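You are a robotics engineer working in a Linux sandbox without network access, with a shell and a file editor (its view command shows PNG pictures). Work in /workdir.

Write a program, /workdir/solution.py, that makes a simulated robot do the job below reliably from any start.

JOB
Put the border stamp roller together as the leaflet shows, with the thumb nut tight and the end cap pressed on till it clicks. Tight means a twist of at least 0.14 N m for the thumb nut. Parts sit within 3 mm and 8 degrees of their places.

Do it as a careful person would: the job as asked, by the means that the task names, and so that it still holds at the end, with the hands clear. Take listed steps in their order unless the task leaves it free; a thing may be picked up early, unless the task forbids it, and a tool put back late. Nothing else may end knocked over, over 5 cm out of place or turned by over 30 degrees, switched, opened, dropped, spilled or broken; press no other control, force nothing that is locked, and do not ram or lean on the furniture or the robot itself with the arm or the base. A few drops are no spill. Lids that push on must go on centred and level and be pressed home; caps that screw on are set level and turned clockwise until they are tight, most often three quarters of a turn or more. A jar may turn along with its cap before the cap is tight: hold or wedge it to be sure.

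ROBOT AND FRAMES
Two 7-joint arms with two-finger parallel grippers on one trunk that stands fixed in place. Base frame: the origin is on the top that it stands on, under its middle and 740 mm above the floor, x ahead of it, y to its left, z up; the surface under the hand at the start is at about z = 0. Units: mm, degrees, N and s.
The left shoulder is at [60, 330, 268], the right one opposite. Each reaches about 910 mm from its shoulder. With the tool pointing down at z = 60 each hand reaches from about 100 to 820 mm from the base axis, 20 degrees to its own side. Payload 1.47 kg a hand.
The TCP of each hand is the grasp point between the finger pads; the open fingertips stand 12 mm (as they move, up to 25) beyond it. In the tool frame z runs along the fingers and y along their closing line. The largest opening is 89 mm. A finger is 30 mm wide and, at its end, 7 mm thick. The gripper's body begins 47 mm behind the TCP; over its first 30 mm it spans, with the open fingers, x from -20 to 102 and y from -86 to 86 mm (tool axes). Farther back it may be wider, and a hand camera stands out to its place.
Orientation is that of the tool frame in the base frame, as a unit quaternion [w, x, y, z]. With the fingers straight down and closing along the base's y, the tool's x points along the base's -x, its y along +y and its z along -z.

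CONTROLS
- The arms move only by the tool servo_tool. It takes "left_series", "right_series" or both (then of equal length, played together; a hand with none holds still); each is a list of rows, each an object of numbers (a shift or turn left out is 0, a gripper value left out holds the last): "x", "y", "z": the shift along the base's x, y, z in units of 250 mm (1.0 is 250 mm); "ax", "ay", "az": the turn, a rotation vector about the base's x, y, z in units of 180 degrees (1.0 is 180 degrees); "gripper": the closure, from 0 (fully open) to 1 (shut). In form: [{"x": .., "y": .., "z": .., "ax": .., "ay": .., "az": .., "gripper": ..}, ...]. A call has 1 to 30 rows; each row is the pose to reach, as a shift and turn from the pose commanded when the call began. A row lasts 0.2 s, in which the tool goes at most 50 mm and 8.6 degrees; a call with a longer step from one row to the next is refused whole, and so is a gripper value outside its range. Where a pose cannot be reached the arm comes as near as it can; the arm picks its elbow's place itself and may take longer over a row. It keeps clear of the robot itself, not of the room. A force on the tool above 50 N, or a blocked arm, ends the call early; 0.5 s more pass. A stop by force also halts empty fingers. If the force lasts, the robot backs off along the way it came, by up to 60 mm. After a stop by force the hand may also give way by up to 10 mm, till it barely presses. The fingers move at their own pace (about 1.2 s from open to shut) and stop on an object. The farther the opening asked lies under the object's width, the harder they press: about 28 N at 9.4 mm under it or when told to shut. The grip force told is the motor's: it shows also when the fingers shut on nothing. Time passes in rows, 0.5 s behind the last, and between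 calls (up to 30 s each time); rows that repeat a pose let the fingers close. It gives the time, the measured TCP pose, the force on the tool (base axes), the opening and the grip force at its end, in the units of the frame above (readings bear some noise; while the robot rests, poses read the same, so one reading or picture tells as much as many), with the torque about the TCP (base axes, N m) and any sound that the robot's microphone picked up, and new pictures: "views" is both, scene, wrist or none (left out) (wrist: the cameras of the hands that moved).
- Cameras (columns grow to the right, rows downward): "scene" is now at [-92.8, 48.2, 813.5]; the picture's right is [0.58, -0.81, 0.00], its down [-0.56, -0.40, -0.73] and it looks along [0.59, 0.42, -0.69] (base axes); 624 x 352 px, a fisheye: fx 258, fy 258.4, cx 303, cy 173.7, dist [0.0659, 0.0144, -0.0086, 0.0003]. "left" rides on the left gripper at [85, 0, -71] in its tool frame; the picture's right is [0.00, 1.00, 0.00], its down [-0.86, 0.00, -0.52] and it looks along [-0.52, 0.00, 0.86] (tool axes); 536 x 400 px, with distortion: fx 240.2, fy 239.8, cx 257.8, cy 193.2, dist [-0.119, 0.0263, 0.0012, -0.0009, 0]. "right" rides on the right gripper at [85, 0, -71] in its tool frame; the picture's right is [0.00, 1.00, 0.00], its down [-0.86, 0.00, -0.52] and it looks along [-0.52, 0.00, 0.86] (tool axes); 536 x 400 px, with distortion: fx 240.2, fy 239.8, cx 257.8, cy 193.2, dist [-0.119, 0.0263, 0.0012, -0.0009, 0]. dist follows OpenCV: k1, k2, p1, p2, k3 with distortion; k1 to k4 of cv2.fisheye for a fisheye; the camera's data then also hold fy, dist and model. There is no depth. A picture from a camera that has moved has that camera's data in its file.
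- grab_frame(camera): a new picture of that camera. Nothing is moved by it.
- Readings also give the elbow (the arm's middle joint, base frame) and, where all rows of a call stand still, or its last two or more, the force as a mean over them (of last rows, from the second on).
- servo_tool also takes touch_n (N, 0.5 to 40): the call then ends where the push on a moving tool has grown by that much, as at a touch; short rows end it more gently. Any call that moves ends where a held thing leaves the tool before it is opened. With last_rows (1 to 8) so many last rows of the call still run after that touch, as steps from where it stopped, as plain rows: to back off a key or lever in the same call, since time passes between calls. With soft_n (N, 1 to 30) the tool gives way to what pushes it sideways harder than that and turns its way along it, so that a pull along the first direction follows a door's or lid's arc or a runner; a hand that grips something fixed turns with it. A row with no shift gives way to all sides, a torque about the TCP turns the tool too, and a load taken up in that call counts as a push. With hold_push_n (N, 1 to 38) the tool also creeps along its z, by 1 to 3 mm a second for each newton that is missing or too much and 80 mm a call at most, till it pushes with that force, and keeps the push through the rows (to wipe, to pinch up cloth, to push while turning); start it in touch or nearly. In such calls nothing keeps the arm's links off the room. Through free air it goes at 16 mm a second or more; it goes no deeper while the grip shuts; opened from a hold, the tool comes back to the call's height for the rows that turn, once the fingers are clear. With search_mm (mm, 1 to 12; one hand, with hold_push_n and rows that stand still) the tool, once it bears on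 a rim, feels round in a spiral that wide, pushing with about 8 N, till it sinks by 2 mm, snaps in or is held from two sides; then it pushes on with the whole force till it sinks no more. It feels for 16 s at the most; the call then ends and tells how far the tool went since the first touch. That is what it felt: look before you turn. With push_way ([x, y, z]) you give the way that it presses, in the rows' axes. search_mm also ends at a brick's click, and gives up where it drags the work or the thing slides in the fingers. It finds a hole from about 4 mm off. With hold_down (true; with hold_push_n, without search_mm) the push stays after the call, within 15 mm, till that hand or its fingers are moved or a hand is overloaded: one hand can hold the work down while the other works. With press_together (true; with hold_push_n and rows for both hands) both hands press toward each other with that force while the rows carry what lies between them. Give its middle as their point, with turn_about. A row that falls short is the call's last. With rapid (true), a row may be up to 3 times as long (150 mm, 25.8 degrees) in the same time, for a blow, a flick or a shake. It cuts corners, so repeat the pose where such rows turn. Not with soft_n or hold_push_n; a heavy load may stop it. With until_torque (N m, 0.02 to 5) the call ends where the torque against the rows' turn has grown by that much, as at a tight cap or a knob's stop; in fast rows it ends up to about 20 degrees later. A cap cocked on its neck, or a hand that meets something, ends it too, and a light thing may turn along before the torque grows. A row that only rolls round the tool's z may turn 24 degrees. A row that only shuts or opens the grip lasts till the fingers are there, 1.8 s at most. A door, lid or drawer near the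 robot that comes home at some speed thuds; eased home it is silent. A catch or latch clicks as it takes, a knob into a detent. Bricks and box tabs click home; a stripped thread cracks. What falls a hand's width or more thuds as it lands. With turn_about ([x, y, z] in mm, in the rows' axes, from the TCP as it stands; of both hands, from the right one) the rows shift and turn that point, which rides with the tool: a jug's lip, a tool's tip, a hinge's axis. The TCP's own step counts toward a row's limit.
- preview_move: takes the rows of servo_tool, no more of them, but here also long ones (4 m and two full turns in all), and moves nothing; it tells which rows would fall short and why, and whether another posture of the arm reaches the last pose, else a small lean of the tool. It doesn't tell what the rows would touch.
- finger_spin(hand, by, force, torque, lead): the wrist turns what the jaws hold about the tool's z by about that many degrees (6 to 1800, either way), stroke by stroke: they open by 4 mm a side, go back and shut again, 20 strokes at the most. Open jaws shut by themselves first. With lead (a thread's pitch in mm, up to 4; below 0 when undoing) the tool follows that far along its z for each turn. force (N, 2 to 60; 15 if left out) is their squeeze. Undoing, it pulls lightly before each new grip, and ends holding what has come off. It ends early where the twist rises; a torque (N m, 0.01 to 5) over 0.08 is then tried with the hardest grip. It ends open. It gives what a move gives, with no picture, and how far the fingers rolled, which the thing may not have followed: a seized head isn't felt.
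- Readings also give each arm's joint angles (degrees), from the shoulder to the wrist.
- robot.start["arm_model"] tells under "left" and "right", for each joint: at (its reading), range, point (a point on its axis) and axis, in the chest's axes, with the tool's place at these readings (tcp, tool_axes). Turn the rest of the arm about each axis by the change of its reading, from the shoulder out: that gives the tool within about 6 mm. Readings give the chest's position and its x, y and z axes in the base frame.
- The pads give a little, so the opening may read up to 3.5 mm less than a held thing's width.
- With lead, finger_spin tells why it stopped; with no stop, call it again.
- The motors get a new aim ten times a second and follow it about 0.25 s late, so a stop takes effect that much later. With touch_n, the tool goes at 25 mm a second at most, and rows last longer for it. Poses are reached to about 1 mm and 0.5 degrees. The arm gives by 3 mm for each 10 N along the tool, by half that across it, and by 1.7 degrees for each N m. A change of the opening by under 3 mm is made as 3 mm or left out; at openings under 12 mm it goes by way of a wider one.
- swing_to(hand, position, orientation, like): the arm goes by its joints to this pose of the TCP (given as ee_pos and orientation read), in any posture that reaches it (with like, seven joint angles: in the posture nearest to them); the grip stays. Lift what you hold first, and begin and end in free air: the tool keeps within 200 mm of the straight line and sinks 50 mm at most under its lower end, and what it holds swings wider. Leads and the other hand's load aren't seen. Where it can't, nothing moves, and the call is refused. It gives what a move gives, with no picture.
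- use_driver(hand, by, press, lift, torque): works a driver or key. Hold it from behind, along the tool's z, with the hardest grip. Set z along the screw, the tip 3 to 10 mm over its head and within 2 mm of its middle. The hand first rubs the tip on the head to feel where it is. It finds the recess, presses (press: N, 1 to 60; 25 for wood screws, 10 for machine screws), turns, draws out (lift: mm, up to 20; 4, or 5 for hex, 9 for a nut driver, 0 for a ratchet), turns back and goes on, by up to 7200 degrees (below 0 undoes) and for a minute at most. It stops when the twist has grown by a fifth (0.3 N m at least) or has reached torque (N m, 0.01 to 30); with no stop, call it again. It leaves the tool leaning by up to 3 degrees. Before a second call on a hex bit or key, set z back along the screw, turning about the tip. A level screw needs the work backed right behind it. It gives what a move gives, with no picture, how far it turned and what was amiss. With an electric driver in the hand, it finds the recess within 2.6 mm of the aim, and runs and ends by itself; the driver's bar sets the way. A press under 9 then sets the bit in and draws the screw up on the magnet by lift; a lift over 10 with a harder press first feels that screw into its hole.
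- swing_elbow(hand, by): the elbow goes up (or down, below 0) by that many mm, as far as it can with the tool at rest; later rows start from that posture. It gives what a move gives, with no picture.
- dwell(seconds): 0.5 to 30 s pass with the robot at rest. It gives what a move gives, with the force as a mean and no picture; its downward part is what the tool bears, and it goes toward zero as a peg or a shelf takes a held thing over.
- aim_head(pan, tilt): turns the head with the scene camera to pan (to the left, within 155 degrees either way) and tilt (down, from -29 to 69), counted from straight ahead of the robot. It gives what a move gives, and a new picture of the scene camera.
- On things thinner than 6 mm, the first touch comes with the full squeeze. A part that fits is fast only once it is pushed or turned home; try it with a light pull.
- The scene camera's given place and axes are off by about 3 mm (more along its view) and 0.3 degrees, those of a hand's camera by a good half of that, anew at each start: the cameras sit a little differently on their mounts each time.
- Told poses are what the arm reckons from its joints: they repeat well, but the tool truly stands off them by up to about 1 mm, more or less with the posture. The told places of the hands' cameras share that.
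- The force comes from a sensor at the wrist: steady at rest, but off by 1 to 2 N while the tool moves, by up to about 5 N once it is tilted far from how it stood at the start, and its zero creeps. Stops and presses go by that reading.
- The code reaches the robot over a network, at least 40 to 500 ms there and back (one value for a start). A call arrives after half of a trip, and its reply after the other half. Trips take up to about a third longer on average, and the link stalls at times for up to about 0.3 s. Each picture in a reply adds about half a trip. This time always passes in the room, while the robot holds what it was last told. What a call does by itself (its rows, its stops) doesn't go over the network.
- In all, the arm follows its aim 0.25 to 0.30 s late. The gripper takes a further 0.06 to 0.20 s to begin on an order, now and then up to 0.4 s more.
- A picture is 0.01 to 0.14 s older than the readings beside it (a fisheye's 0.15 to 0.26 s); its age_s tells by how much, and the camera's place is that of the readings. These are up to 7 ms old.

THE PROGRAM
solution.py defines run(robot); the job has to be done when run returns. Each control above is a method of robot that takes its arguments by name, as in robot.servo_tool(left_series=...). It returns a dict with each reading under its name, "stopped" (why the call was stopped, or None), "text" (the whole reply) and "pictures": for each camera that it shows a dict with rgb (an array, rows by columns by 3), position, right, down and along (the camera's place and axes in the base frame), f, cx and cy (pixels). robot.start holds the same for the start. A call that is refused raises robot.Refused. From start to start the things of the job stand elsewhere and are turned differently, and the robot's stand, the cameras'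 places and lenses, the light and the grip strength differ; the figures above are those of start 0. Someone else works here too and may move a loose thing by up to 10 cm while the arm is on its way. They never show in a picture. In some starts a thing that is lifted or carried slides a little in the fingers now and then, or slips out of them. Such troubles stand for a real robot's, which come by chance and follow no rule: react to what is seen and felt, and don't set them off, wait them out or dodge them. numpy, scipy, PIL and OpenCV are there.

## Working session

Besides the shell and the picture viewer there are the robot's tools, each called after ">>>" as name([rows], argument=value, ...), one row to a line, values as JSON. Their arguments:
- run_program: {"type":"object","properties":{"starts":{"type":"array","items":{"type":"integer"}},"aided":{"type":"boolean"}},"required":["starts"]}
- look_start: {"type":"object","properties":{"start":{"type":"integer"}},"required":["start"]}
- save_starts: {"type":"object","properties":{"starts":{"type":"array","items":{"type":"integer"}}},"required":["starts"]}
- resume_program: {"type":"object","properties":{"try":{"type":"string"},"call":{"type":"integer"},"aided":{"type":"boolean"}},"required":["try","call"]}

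Start 0 reads:
t: 0.0
left_ee_pos: [68.4, 730.3, 269.1]
left_orientation: [0.0, 0.0, 1.0, 0.0]
left_wrist_force: [0.0, 0.0, 0.0]
left_wrist_torque: [0.0, 0.0, 0.0]
left_opening: 88.8
left_gripper_force: 0.0
left_joint angles: [-88.9, -14.6, 0.1, 125.4, 0.0, 69.3, 91.2]
left_elbow: [59.9, 307.0, 565.1]
right_ee_pos: [462.7, 3.7, 312.0]
right_orientation: [0.0, 0.0, 1.0, 0.0]
right_wrist_force: [0.0, 0.0, 0.0]
right_wrist_torque: [0.0, 0.0, 0.0]
right_opening: 88.8
right_gripper_force: 0.0
right_joint angles: [30.3, 8.8, 10.3, 92.7, -1.6, 78.7, -139.2]
right_elbow: [137.9, -274.1, 550.0]
chest position: [-0.0, -0.1, 267.9]
chest axes: [[1.0, -0.0002, 0.0], [0.0002, 1.0, 0.0], [0.0, 0.0, 1.0]]
head pan, tilt: [35.7, 43.3]
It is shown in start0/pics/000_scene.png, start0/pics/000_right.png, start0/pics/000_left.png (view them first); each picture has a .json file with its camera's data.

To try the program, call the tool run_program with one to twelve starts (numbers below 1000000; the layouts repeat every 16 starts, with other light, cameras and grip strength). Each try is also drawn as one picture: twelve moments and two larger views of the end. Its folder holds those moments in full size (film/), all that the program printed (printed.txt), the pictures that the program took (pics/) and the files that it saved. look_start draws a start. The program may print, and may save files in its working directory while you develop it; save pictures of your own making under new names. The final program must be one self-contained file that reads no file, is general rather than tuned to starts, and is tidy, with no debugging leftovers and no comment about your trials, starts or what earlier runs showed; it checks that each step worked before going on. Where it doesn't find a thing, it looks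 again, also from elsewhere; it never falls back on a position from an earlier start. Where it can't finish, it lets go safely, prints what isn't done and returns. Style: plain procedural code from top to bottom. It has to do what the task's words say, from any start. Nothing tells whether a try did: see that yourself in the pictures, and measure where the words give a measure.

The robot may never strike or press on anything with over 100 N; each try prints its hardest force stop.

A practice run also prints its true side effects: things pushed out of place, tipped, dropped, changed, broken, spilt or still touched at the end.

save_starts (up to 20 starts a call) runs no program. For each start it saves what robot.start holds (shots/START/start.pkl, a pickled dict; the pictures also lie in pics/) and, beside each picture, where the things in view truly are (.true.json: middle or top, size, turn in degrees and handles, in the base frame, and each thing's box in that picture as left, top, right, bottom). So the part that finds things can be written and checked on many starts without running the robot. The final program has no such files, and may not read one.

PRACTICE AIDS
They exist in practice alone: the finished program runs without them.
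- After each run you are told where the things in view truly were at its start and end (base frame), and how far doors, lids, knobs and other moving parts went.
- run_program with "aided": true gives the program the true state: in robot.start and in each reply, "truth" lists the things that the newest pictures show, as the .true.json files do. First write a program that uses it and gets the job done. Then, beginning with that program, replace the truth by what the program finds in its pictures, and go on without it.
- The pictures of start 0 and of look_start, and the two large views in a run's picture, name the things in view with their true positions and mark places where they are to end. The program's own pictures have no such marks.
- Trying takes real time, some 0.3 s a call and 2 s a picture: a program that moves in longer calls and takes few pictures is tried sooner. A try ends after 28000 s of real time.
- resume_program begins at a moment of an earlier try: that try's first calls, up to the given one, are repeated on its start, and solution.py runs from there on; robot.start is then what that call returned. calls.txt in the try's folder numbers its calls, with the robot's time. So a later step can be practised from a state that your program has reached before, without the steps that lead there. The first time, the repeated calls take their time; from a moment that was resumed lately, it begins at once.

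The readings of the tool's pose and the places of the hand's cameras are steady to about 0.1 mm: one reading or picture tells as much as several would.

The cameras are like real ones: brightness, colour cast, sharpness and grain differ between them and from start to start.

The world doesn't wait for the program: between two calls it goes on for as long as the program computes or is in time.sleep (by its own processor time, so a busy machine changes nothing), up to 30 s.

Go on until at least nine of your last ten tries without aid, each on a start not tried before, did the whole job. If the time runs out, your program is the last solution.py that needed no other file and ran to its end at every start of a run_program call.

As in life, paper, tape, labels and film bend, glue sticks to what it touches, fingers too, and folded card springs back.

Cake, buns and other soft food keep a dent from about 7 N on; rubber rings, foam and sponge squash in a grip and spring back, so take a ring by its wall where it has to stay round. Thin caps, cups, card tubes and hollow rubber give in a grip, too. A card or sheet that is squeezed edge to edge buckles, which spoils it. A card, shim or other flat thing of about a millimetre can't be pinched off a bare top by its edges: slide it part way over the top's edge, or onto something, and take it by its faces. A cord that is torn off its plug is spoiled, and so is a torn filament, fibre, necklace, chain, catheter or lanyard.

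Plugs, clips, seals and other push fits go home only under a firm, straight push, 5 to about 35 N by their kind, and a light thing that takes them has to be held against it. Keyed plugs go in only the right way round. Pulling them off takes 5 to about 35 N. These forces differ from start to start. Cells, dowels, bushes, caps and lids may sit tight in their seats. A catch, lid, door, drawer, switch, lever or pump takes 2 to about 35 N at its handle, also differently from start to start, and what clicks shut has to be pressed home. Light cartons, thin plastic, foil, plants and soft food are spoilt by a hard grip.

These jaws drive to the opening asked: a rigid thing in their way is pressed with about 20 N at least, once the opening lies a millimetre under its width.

```bash
cd /workdir; ls -laR . | head -50; cat start0/pics/*.json; nproc; free -g; python3 -c "import cv2, scipy, numpy; print(cv2.__version__, scipy.__version__, numpy.__version__)"
```

```text
.:
total 16
drwxr-xr-x  4 agent agent 4096 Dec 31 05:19 .
drwxr-xr-x 22 root  root  4096 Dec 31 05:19 ..
drwxr-xr-x  2 agent agent 4096 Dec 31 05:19 pics
drwxr-xr-x  3 agent agent 4096 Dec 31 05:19 start0

./pics:
total 8
drwxr-xr-x 2 agent agent 4096 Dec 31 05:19 .
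drwxr-xr-x 4 agent agent 4096 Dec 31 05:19 ..

./start0:
total 12
drwxr-xr-x 3 agent agent 4096 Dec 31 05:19 .
drwxr-xr-x 4 agent agent 4096 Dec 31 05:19 ..
drwxr-xr-x 2 agent agent 4096 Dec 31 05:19 pics

./start0/pics:
total 900
drwxr-xr-x 2 agent agent   4096 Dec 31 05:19 .
drwxr-xr-x 3 agent agent   4096 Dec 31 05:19 ..
-rw-r--r-- 1 agent agent    272 Jan  1  1970 000_left.json
-rw-r--r-- 1 agent agent 309328 Jan  1  1970 000_left.png
-rw-r--r-- 1 agent agent    269 Jan  1  1970 000_right.json
-rw-r--r-- 1 agent agent 296268 Jan  1  1970 000_right.png
-rw-r--r-- 1 agent agent    269 Jan  1  1970 000_scene.json
-rw-r--r-- 1 agent agent 288075 Jan  1  1970 000_scene.png
{"position": [-16.4, 730.0, 339.7], "right": [0.0009, 1.0, -0.0002], "down": [0.8553, -0.0007, 0.5182], "along": [0.5182, -0.0007, -0.8553], "f": 240.2, "cx": 257.8, "cy": 193.2, "fy": 239.8, "dist": [-0.119, 0.0263, 0.0012, -0.0009, 0], "model": "radial", "age_s": 0.032}{"position": [377.3, 3.9, 382.4], "right": [0.0016, 1.0, 0.0003], "down": [0.8551, -0.0015, 0.5184], "along": [0.5184, -0.0005, -0.8551], "f": 240.2, "cx": 257.8, "cy": 193.2, "fy": 239.8, "dist": [-0.119, 0.0263, 0.0012, -0.0009, 0], "model": "radial", "age_s": 0.031}{"position": [-92.8, 48.2, 813.5], "right": [0.5828, -0.8126, 0.0], "down": [-0.5571, -0.3996, -0.728], "along": [0.5916, 0.4243, -0.6856], "f": 258.0, "cx": 303.0, "cy": 173.7, "fy": 258.4, "dist": [0.0659, 0.0144, -0.0086, 0.0003], "model": "fisheye", "age_s": 0.228}2
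               total        used        free      shared  buff/cache   available
Mem:               3           0           3           0           0           3
Swap:              0           0           0
4.12.0 1.16.1 2.3.5
```

View /workdir/start0/pics/000_scene.png

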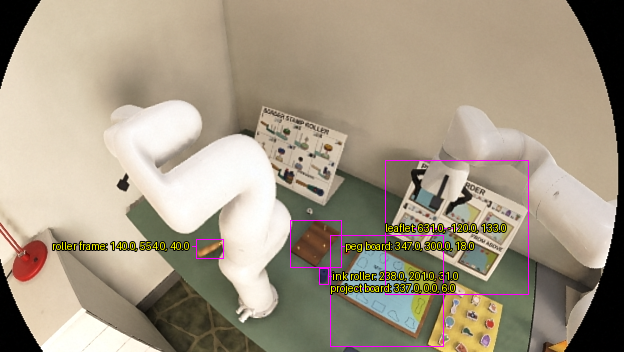

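View /workdir/start0/pics/000_right.png

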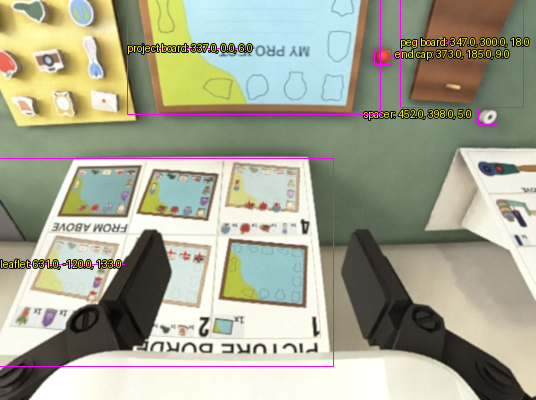

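View /workdir/start0/pics/000_left.png

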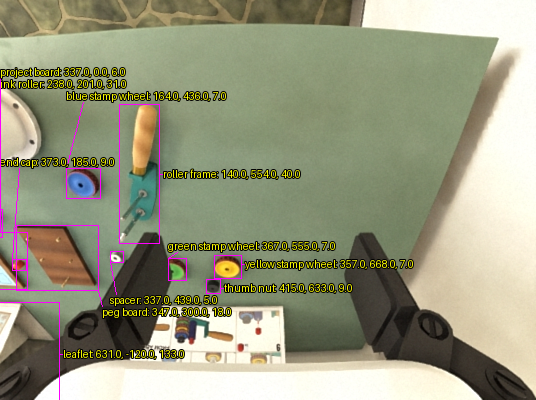

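>>> save_starts(starts=[0,1,2,3,4,5,6,7,8,9,10,11,12,13,14,15])

```text
shots/0: start.pkl, pics/000_scene.true.json, pics/000_right.true.json, pics/000_left.true.json
shots/1: start.pkl, pics/000_scene.true.json, pics/000_right.true.json, pics/000_left.true.json
shots/2: start.pkl, pics/000_scene.true.json, pics/000_right.true.json, pics/000_left.true.json
shots/3: start.pkl, pics/000_scene.true.json, pics/000_right.true.json, pics/000_left.true.json
shots/4: start.pkl, pics/000_scene.true.json, pics/000_right.true.json, pics/000_left.true.json
shots/5: start.pkl, pics/000_scene.true.json, pics/000_right.true.json, pics/000_left.true.json
shots/6: start.pkl, pics/000_scene.true.json, pics/000_right.true.json, pics/000_left.true.json
shots/7: start.pkl, pics/000_scene.true.json, pics/000_right.true.json, pics/000_left.true.json
shots/8: start.pkl, pics/000_scene.true.json, pics/000_right.true.json, pics/000_left.true.json
shots/9: start.pkl, pics/000_scene.true.json, pics/000_right.true.json, pics/000_left.true.json
shots/10: start.pkl, pics/000_scene.true.json, pics/000_right.true.json, pics/000_left.true.json
shots/11: start.pkl, pics/000_scene.true.json, pics/000_right.true.json, pics/000_left.true.json
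shots/12: start.pkl, pics/000_scene.true.json, pics/000_right.true.json, pics/000_left.true.json
shots/13: start.pkl, pics/000_scene.true.json, pics/000_right.true.json, pics/000_left.true.json
shots/14: start.pkl, pics/000_scene.true.json, pics/000_right.true.json, pics/000_left.true.json
shots/15: start.pkl, pics/000_scene.true.json, pics/000_right.true.json, pics/000_left.true.json
```

>>> look_start(start=1)

```text
t: 0.0
left_ee_pos: [386.6, 59.7, 315.9]
left_orientation: [0.001, 0.001, 1.0, -0.002]
left_wrist_force: [0.0, 0.0, 0.0]
left_wrist_torque: [0.0, 0.0, 0.0]
left_opening: 88.7
left_gripper_force: 0.0
left_joint angles: [35.9, -10.9, 3.4, 114.2, 0.7, 76.6, -141.1]
left_elbow: [55.0, 329.8, 566.0]
right_ee_pos: [400.7, -231.5, 324.8]
right_orientation: [0.001, 0.0, 1.0, 0.0]
right_wrist_force: [0.0, 0.0, 0.0]
right_wrist_torque: [0.0, 0.0, 0.0]
right_opening: 88.7
right_gripper_force: 0.0
right_joint angles: [76.5, -37.8, -43.7, 123.2, -25.2, 86.4, -139.0]
right_elbow: [59.9, -484.3, 522.9]
chest position: [-0.1, 0.0, 268.0]
chest axes: [[1.0, -0.0002, 0.0], [0.0002, 1.0, 0.0], [0.0, 0.0, 1.0]]
head pan, tilt: [16.0, 68.8]
pictures: runs/002_start1/pics/000_scene.png, runs/002_start1/pics/000_right.png, runs/002_start1/pics/000_left.png
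```

```bash
cd /workdir; ls shots/0 shots/0/pics; cat shots/0/pics/000_left.true.json; echo; cat shots/0/pics/000_scene.true.json; echo; cat shots/0/pics/000_right.true.json; python3 -c "
import pickle
d=pickle.load(open('shots/0/start.pkl','rb'))
for k,v in d.items():
    if k=='pictures':
        for c,p in v.items(): print(c,{a:(b if a!='rgb' else b.shape) for a,b in p.items()})
    else: print(k,repr(v))
"
```

```text
shots/0:
pics
start.pkl

shots/0/pics:
000_left.json
000_left.png
000_left.true.json
000_right.json
000_right.png
000_right.true.json
000_scene.json
000_scene.png
000_scene.true.json
{"time_s": 0.0, "things": [{"name": "roller frame", "centre": [140.0, 554.0, 40.0], "size": [218.0, 44.0, 81.0], "yaw": -21.0, "tilt": 0, "foot_top_z": [0.0, 81.0], "box": [119, 104, 159, 243]}, {"name": "green stamp wheel", "centre": [367.0, 555.0, 7.0], "size": [52.0, 51.0, 14.0], "yaw": -175.0, "tilt": 0, "foot_top_z": [0.0, 14.0], "box": [168, 258, 186, 280]}, {"name": "spacer", "centre": [452.0, 398.0, 5.0], "size": [22.0, 22.0, 10.0], "yaw": -15.0, "tilt": 0, "foot_top_z": [0.0, 10.0]}, {"name": "yellow stamp wheel", "centre": [357.0, 668.0, 7.0], "size": [52.0, 51.0, 14.0], "yaw": -176.0, "tilt": 0, "foot_top_z": [0.0, 14.0], "box": [214, 255, 241, 278]}, {"name": "spacer", "centre": [337.0, 439.0, 5.0], "size": [22.0, 22.0, 10.0], "yaw": -145.0, "tilt": 0, "foot_top_z": [0.0, 10.0], "box": [110, 251, 123, 262]}, {"name": "blue stamp wheel", "centre": [164.0, 436.0, 7.0], "size": [52.0, 51.0, 14.0], "yaw": 28.0, "tilt": 0, "foot_top_z": [0.0, 14.0], "box": [66, 168, 100, 198]}, {"name": "ink roller", "centre": [238.0, 201.0, 31.0], "size": [28.0, 28.0, 62.0], "yaw": -162.0, "tilt": 0, "foot_top_z": [0.0, 62.0], "box": [-26, 209, 2, 237]}, {"name": "thumb nut", "centre":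 [415.0, 633.0, 9.0], "size": [28.0, 28.0, 17.0], "yaw": 2.0, "tilt": 0, "foot_top_z": [0.0, 17.0], "box": [206, 279, 220, 293]}, {"name": "end cap", "centre": [373.0, 185.0, 9.0], "size": [18.0, 18.0, 18.0], "yaw": -21.0, "tilt": 0, "foot_top_z": [0.0, 18.0], "box": [12, 259, 26, 270]}, {"name": "leaflet", "centre": [631.0, -120.0, 133.0], "size": [420.0, 193.0, 265.0], "yaw": -90.0, "tilt": 0, "foot_top_z": [0.0, 265.0], "box": [-28, 302, 59, 404]}, {"name": "project board", "centre": [337.0, 0.0, 6.0], "size": [304.0, 240.0, 11.0], "yaw": -90.0, "tilt": 0, "foot_top_z": [0.0, 11.0], "box": [-26, 232, 27, 289]}, {"name": "peg board", "centre": [347.0, 300.0, 18.0], "size": [110.0, 170.0, 35.0], "yaw": -90.0, "tilt": 0, "foot_top_z": [0.0, 35.0], "box": [16, 225, 98, 290]}]}
{"time_s": 0.0, "things": [{"name": "roller frame", "centre": [140.0, 554.0, 40.0], "size": [218.0, 44.0, 81.0], "yaw": -21.0, "tilt": 0, "foot_top_z": [0.0, 81.0], "box": [196, 239, 223, 258]}, {"name": "green stamp wheel", "centre": [367.0, 555.0, 7.0], "size": [52.0, 51.0, 14.0], "yaw": -175.0, "tilt": 0, "foot_top_z": [0.0, 14.0]}, {"name": "spacer", "centre": [452.0, 398.0, 5.0], "size": [22.0, 22.0, 10.0], "yaw": -15.0, "tilt": 0, "foot_top_z": [0.0, 10.0]}, {"name": "yellow stamp wheel", "centre": [357.0, 668.0, 7.0], "size": [52.0, 51.0, 14.0], "yaw": -176.0, "tilt": 0, "foot_top_z": [0.0, 14.0]}, {"name": "spacer", "centre": [337.0, 439.0, 5.0], "size": [22.0, 22.0, 10.0], "yaw": -145.0, "tilt": 0, "foot_top_z": [0.0, 10.0]}, {"name": "blue stamp wheel", "centre": [164.0, 436.0, 7.0], "size": [52.0, 51.0, 14.0], "yaw": 28.0, "tilt": 0, "foot_top_z": [0.0, 14.0]}, {"name": "ink roller", "centre": [238.0, 201.0, 31.0], "size": [28.0, 28.0, 62.0], "yaw": -162.0, "tilt": 0, "foot_top_z": [0.0,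 62.0], "box": [319, 268, 328, 284]}, {"name": "thumb nut", "centre": [415.0, 633.0, 9.0], "size": [28.0, 28.0, 17.0], "yaw": 2.0, "tilt": 0, "foot_top_z": [0.0, 17.0]}, {"name": "end cap", "centre": [373.0, 185.0, 9.0], "size": [18.0, 18.0, 18.0], "yaw": -21.0, "tilt": 0, "foot_top_z": [0.0, 18.0]}, {"name": "leaflet", "centre": [631.0, -120.0, 133.0], "size": [420.0, 193.0, 265.0], "yaw": -90.0, "tilt": 0, "foot_top_z": [0.0, 265.0], "box": [385, 160, 528, 294]}, {"name": "project board", "centre": [337.0, 0.0, 6.0], "size": [304.0, 240.0, 11.0], "yaw": -90.0, "tilt": 0, "foot_top_z": [0.0, 11.0], "box": [330, 235, 443, 346]}, {"name": "peg board", "centre": [347.0, 300.0, 18.0], "size": [110.0, 170.0, 35.0], "yaw": -90.0, "tilt": 0, "foot_top_z": [0.0, 35.0], "box": [290, 220, 341, 267]}]}
{"time_s": 0.0, "things": [{"name": "roller frame", "centre": [140.0, 554.0, 40.0], "size": [218.0, 44.0, 81.0], "yaw": -21.0, "tilt": 0, "foot_top_z": [0.0, 81.0]}, {"name": "green stamp wheel", "centre": [367.0, 555.0, 7.0], "size": [52.0, 51.0, 14.0], "yaw": -175.0, "tilt": 0, "foot_top_z": [0.0, 14.0]}, {"name": "spacer", "centre": [452.0, 398.0, 5.0], "size": [22.0, 22.0, 10.0], "yaw": -15.0, "tilt": 0, "foot_top_z": [0.0, 10.0], "box": [478, 109, 497, 124]}, {"name": "yellow stamp wheel", "centre": [357.0, 668.0, 7.0], "size": [52.0, 51.0, 14.0], "yaw": -176.0, "tilt": 0, "foot_top_z": [0.0, 14.0]}, {"name": "spacer", "centre": [337.0, 439.0, 5.0], "size": [22.0, 22.0, 10.0], "yaw": -145.0, "tilt": 0, "foot_top_z": [0.0, 10.0]}, {"name": "blue stamp wheel", "centre": [164.0, 436.0, 7.0], "size": [52.0, 51.0, 14.0], "yaw": 28.0, "tilt": 0, "foot_top_z": [0.0, 14.0]}, {"name": "ink roller", "centre": [238.0, 201.0, 31.0], "size": [28.0, 28.0, 62.0], "yaw": -162.0, "tilt": 0, "foot_top_z":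 [0.0, 62.0]}, {"name": "thumb nut", "centre": [415.0, 633.0, 9.0], "size": [28.0, 28.0, 17.0], "yaw": 2.0, "tilt": 0, "foot_top_z": [0.0, 17.0]}, {"name": "end cap", "centre": [373.0, 185.0, 9.0], "size": [18.0, 18.0, 18.0], "yaw": -21.0, "tilt": 0, "foot_top_z": [0.0, 18.0], "box": [374, 49, 391, 64]}, {"name": "leaflet", "centre": [631.0, -120.0, 133.0], "size": [420.0, 193.0, 265.0], "yaw": -90.0, "tilt": 0, "foot_top_z": [0.0, 265.0], "box": [-12, 158, 333, 366]}, {"name": "project board", "centre": [337.0, 0.0, 6.0], "size": [304.0, 240.0, 11.0], "yaw": -90.0, "tilt": 0, "foot_top_z": [0.0, 11.0], "box": [127, -18, 380, 114]}, {"name": "peg board", "centre": [347.0, 300.0, 18.0], "size": [110.0, 170.0, 35.0], "yaw": -90.0, "tilt": 0, "foot_top_z": [0.0, 35.0], "box": [400, -16, 523, 107]}]}stopped None
text 't: 0.0\nleft_ee_pos: [68.4, 730.3, 269.1]\nleft_orientation: [0.0, 0.0, 1.0, 0.0]\nleft_wrist_force: [0.0, 0.0, 0.0]\nleft_wrist_torque: [0.0, 0.0, 0.0]\nleft_opening: 88.8\nleft_gripper_force: 0.0\nleft_joint angles: [-88.9, -14.6, 0.1, 125.4, 0.0, 69.3, 91.2]\nleft_elbow: [59.9, 307.0, 565.1]\nright_ee_pos: [462.7, 3.7, 312.0]\nright_orientation: [0.0, 0.0, 1.0, 0.0]\nright_wrist_force: [0.0, 0.0, 0.0]\nright_wrist_torque: [0.0, 0.0, 0.0]\nright_opening: 88.8\nright_gripper_force: 0.0\nright_joint angles: [30.3, 8.8, 10.3, 92.7, -1.6, 78.7, -139.2]\nright_elbow: [137.9, -274.1, 550.0]\nchest position: [-0.0, -0.1, 267.9]\nchest axes: [[1.0, -0.0002, 0.0], [0.0002, 1.0, 0.0], [0.0, 0.0, 1.0]]\nhead pan, tilt: [35.7, 43.3]'
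t 0.0
left_ee_pos [68.4, 730.3, 269.1]
left_orientation [0.0, 0.0, 1.0, 0.0]
left_wrist_force [0.0, 0.0, 0.0]
left_wrist_torque [0.0, 0.0, 0.0]
left_opening 88.8
left_gripper_force 0.0
left_joint angles [-88.9, -14.6, 0.1, 125.4, 0.0, 69.3, 91.2]
left_elbow [59.9, 307.0, 565.1]
right_ee_pos [462.7, 3.7, 312.0]
right_orientation [0.0, 0.0, 1.0, 0.0]
right_wrist_force [0.0, 0.0, 0.0]
right_wrist_torque [0.0, 0.0, 0.0]
right_opening 88.8
right_gripper_force 0.0
right_joint angles [30.3, 8.8, 10.3, 92.7, -1.6, 78.7, -139.2]
right_elbow [137.9, -274.1, 550.0]
chest position [-0.0, -0.1, 267.9]
chest axes [[1.0, -0.0002, 0.0], [0.0002, 1.0, 0.0], [0.0, 0.0, 1.0]]
head pan, tilt [35.7, 43.3]
scene {'position': array([-92.8,  48.2, 813.5]), 'right': array([ 0.5828, -0.8126,  0.    ]), 'down': array([-0.5571, -0.3996, -0.728 ]), 'along': array([ 0.5916,  0.4243, -0.6856]), 'f': 258.0, 'cx': 303.0, 'cy': 173.7, 'fy': 258.4, 'dist': array([ 0.0659,  0.0144, -0.0086,  0.0003]), 'model': 'fisheye', 'age_s': 0.228, 'rgb': (352, 624, 3)}
right {'position': array([377.3,   3.9, 382.4]), 'right': array([1.6e-03, 1.0e+00, 3.0e-04]), 'down': array([ 0.8551, -0.0015,  0.5184]), 'along': array([ 5.184e-01, -5.000e-04, -8.551e-01]), 'f': 240.2, 'cx': 257.8, 'cy': 193.2, 'fy': 239.8, 'dist': array([-0.119 ,  0.0263,  0.0012, -0.0009,  0.    ]), 'model': 'radial', 'age_s': 0.031, 'rgb': (400, 536, 3)}
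left {'position': array([-16.4, 730. , 339.7]), 'right': array([ 9.e-04,  1.e+00, -2.e-04]), 'down': array([ 8.553e-01, -7.000e-04,  5.182e-01]), 'along': array([ 5.182e-01, -7.000e-04, -8.553e-01]), 'f': 240.2, 'cx': 257.8, 'cy': 193.2, 'fy': 239.8, 'dist': array([-0.119 ,  0.0263,  0.0012, -0.0009,  0.    ]), 'model': 'radial', 'age_s': 0.032, 'rgb': (400, 536, 3)}
arm_model {'left': {'at': [-88.87, -14.62, 0.05, 125.36, 0.01, 69.29, 91.2], 'range': [[-175.0, 175.0], [-116.0, 118.0], [-175.0, 175.0], [-3.0, 181.0], [-175.0, 175.0], [-95.0, 178.0], [-175.0, 175.0]], 'point': [[60.0, 330.0, 0.0], [60.0, 330.0, 0.0], [58.5, 256.0, 283.5], [59.6, 306.8, 296.8], [66.7, 654.5, 248.0], [66.7, 654.5, 248.0], [68.3, 730.5, 151.0]], 'axis': [[0.0, 0.0, -1.0], [-0.9998, 0.0197, 0.0], [0.005, 0.2524, -0.9676], [-0.9998, 0.0206, 0.0002], [-0.0192, -0.9351, 0.354], [-0.9998, 0.0206, 0.0001], [0.0002, 0.0004, 1.0]], 'slides': [False, False, False, False, False, False, False], 'tcp': [68.3, 730.4, 1.2], 'tool_axes': [[-1.0, -0.0003, 0.0001], [-0.0003, 1.0, -0.0004], [-0.0002, -0.0004, -1.0]]}, 'right': {'at': [30.34, 8.75, 10.26, 92.68, -1.6, 78.69, -139.18], 'range': [[-175.0, 175.0], [-116.0, 118.0], [-175.0, 175.0], [-3.0, 181.0], [-175.0, 175.0], [-95.0, 178.0], [-175.0, 175.0]], 'point': [[60.0, -330.0, 0.0], [60.0, -330.0, 0.0], [98.5, -307.5, 289.6], [137.8, -273.6, 281.8], [405.0, -45.9, 290.7], [405.0, -45.9, 290.7], [462.5, 3.8, 193.7]], 'axis': [[0.0, 0.0, 1.0], [-0.5052, 0.863, 0.0], [0.1313, 0.0769, 0.9884], [-0.6491, 0.7602, 0.0271], [0.7423, 0.6408, -0.1958], [-0.6535, 0.7569, -0.0003], [0.0005, 0.0, -1.0]], 'slides': [False, False, False, False, False, False, False], 'tcp': [462.6, 3.8, 43.9], 'tool_axes': [[-1.0, 0.0003, -0.0005], [0.0003, 1.0, 0.0], [0.0005, 0.0, -1.0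]]}}
```

```bash
cd /workdir; python3 -c "
import pickle,numpy as np,cv2
for g in range(4):
    rows=[]
    for s in range(4*g,4*g+4):
        d=pickle.load(open(f'shots/{s}/start.pkl','rb'))
        p=d['pictures']
        sc=np.zeros((400,624,3),np.uint8); sc[:352]=p['scene']['rgb']
        cv2.putText(sc,str(s),(10,390),0,1,(255,255,255),2)
        rows.append(np.hstack([sc,p['left']['rgb'],p['right']['rgb']]))
        print(s,d['left_ee_pos'],d['right_ee_pos'],d['head pan, tilt'],p['scene']['position'],d['chest position'])
    cv2.imwrite(f'pics/ov{g}.png',np.vstack(rows)[:,:,::-1])
"
```

```text
0 [68.4, 730.3, 269.1] [462.7, 3.7, 312.0] [35.7, 43.3] [-92.8  48.2 813.5] [-0.0, -0.1, 267.9]
1 [386.6, 59.7, 315.9] [400.7, -231.5, 324.8] [16.0, 68.8] [-106.3   15.4  782.1] [-0.1, 0.0, 268.0]
2 [336.7, 200.0, 345.7] [376.1, -107.2, 318.8] [-19.2, 52.5] [-89.5 -24.5 800.8] [-0.0, 0.2, 268.2]
3 [451.8, 413.4, 291.9] [387.0, -57.8, 278.2] [46.9, 68.8] [-121.7   40.8  782.2] [0.0, -0.0, 268.0]
4 [418.6, 197.2, 314.5] [377.4, -104.0, 339.4] [17.4, 42.1] [-80.3  25.  815.2] [0.0, 0.1, 267.8]
5 [68.6, 730.0, 269.2] [462.7, 17.9, 298.0] [44.4, 54.3] [-108.    51.   798.5] [-0.0, -0.2, 268.1]
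6 [382.7, 82.6, 315.1] [393.0, -244.8, 331.2] [-7.5, 68.8] [-104.6   -7.3  782.2] [-0.0, 0.0, 267.9]
7 [449.9, 297.2, 271.0] [371.5, -123.3, 322.7] [35.4, 68.8] [-114.5   32.4  782.2] [-0.1, 0.1, 268.0]
8 [386.6, 254.6, 282.8] [442.6, -135.5, 254.3] [7.1, 68.8] [-104.5    6.9  782.2] [0.0, -0.1, 267.9]
9 [381.2, 89.1, 308.3] [410.1, -216.1, 309.6] [10.1, 59.8] [-94.2  11.8 791.8] [-0.2, -0.1, 268.0]
10 [355.5, 163.6, 323.4] [431.7, -167.3, 292.4] [14.6, 56.8] [-92.   17.7 795.4] [-0.0, 0.0, 268.1]
11 [441.5, 263.7, 262.2] [379.2, -99.0, 336.3] [20.7, 68.8] [-107.7   19.8  782.2] [-0.1, -0.1, 268.1]
12 [428.4, 319.8, 258.2] [376.1, -110.0, 314.5] [22.9, 68.8] [-108.5   21.8  782.2] [-0.1, 0.0, 268.0]
13 [350.2, 536.8, 343.5] [462.4, 11.3, 321.6] [67.7, 68.8] [-138.8   51.7  782.2] [0.1, -0.1, 268.3]
14 [186.6, 710.0, 322.8] [389.9, 38.0, 347.7] [50.2, 37.2] [-104.4   66.6  822.5] [0.0, 0.0, 268.1]
15 [357.4, 159.3, 354.6] [443.1, -134.2, 268.9] [11.8, 59.2] [-93.9  13.8 792.5] [0.1, 0.2, 268.0]
```

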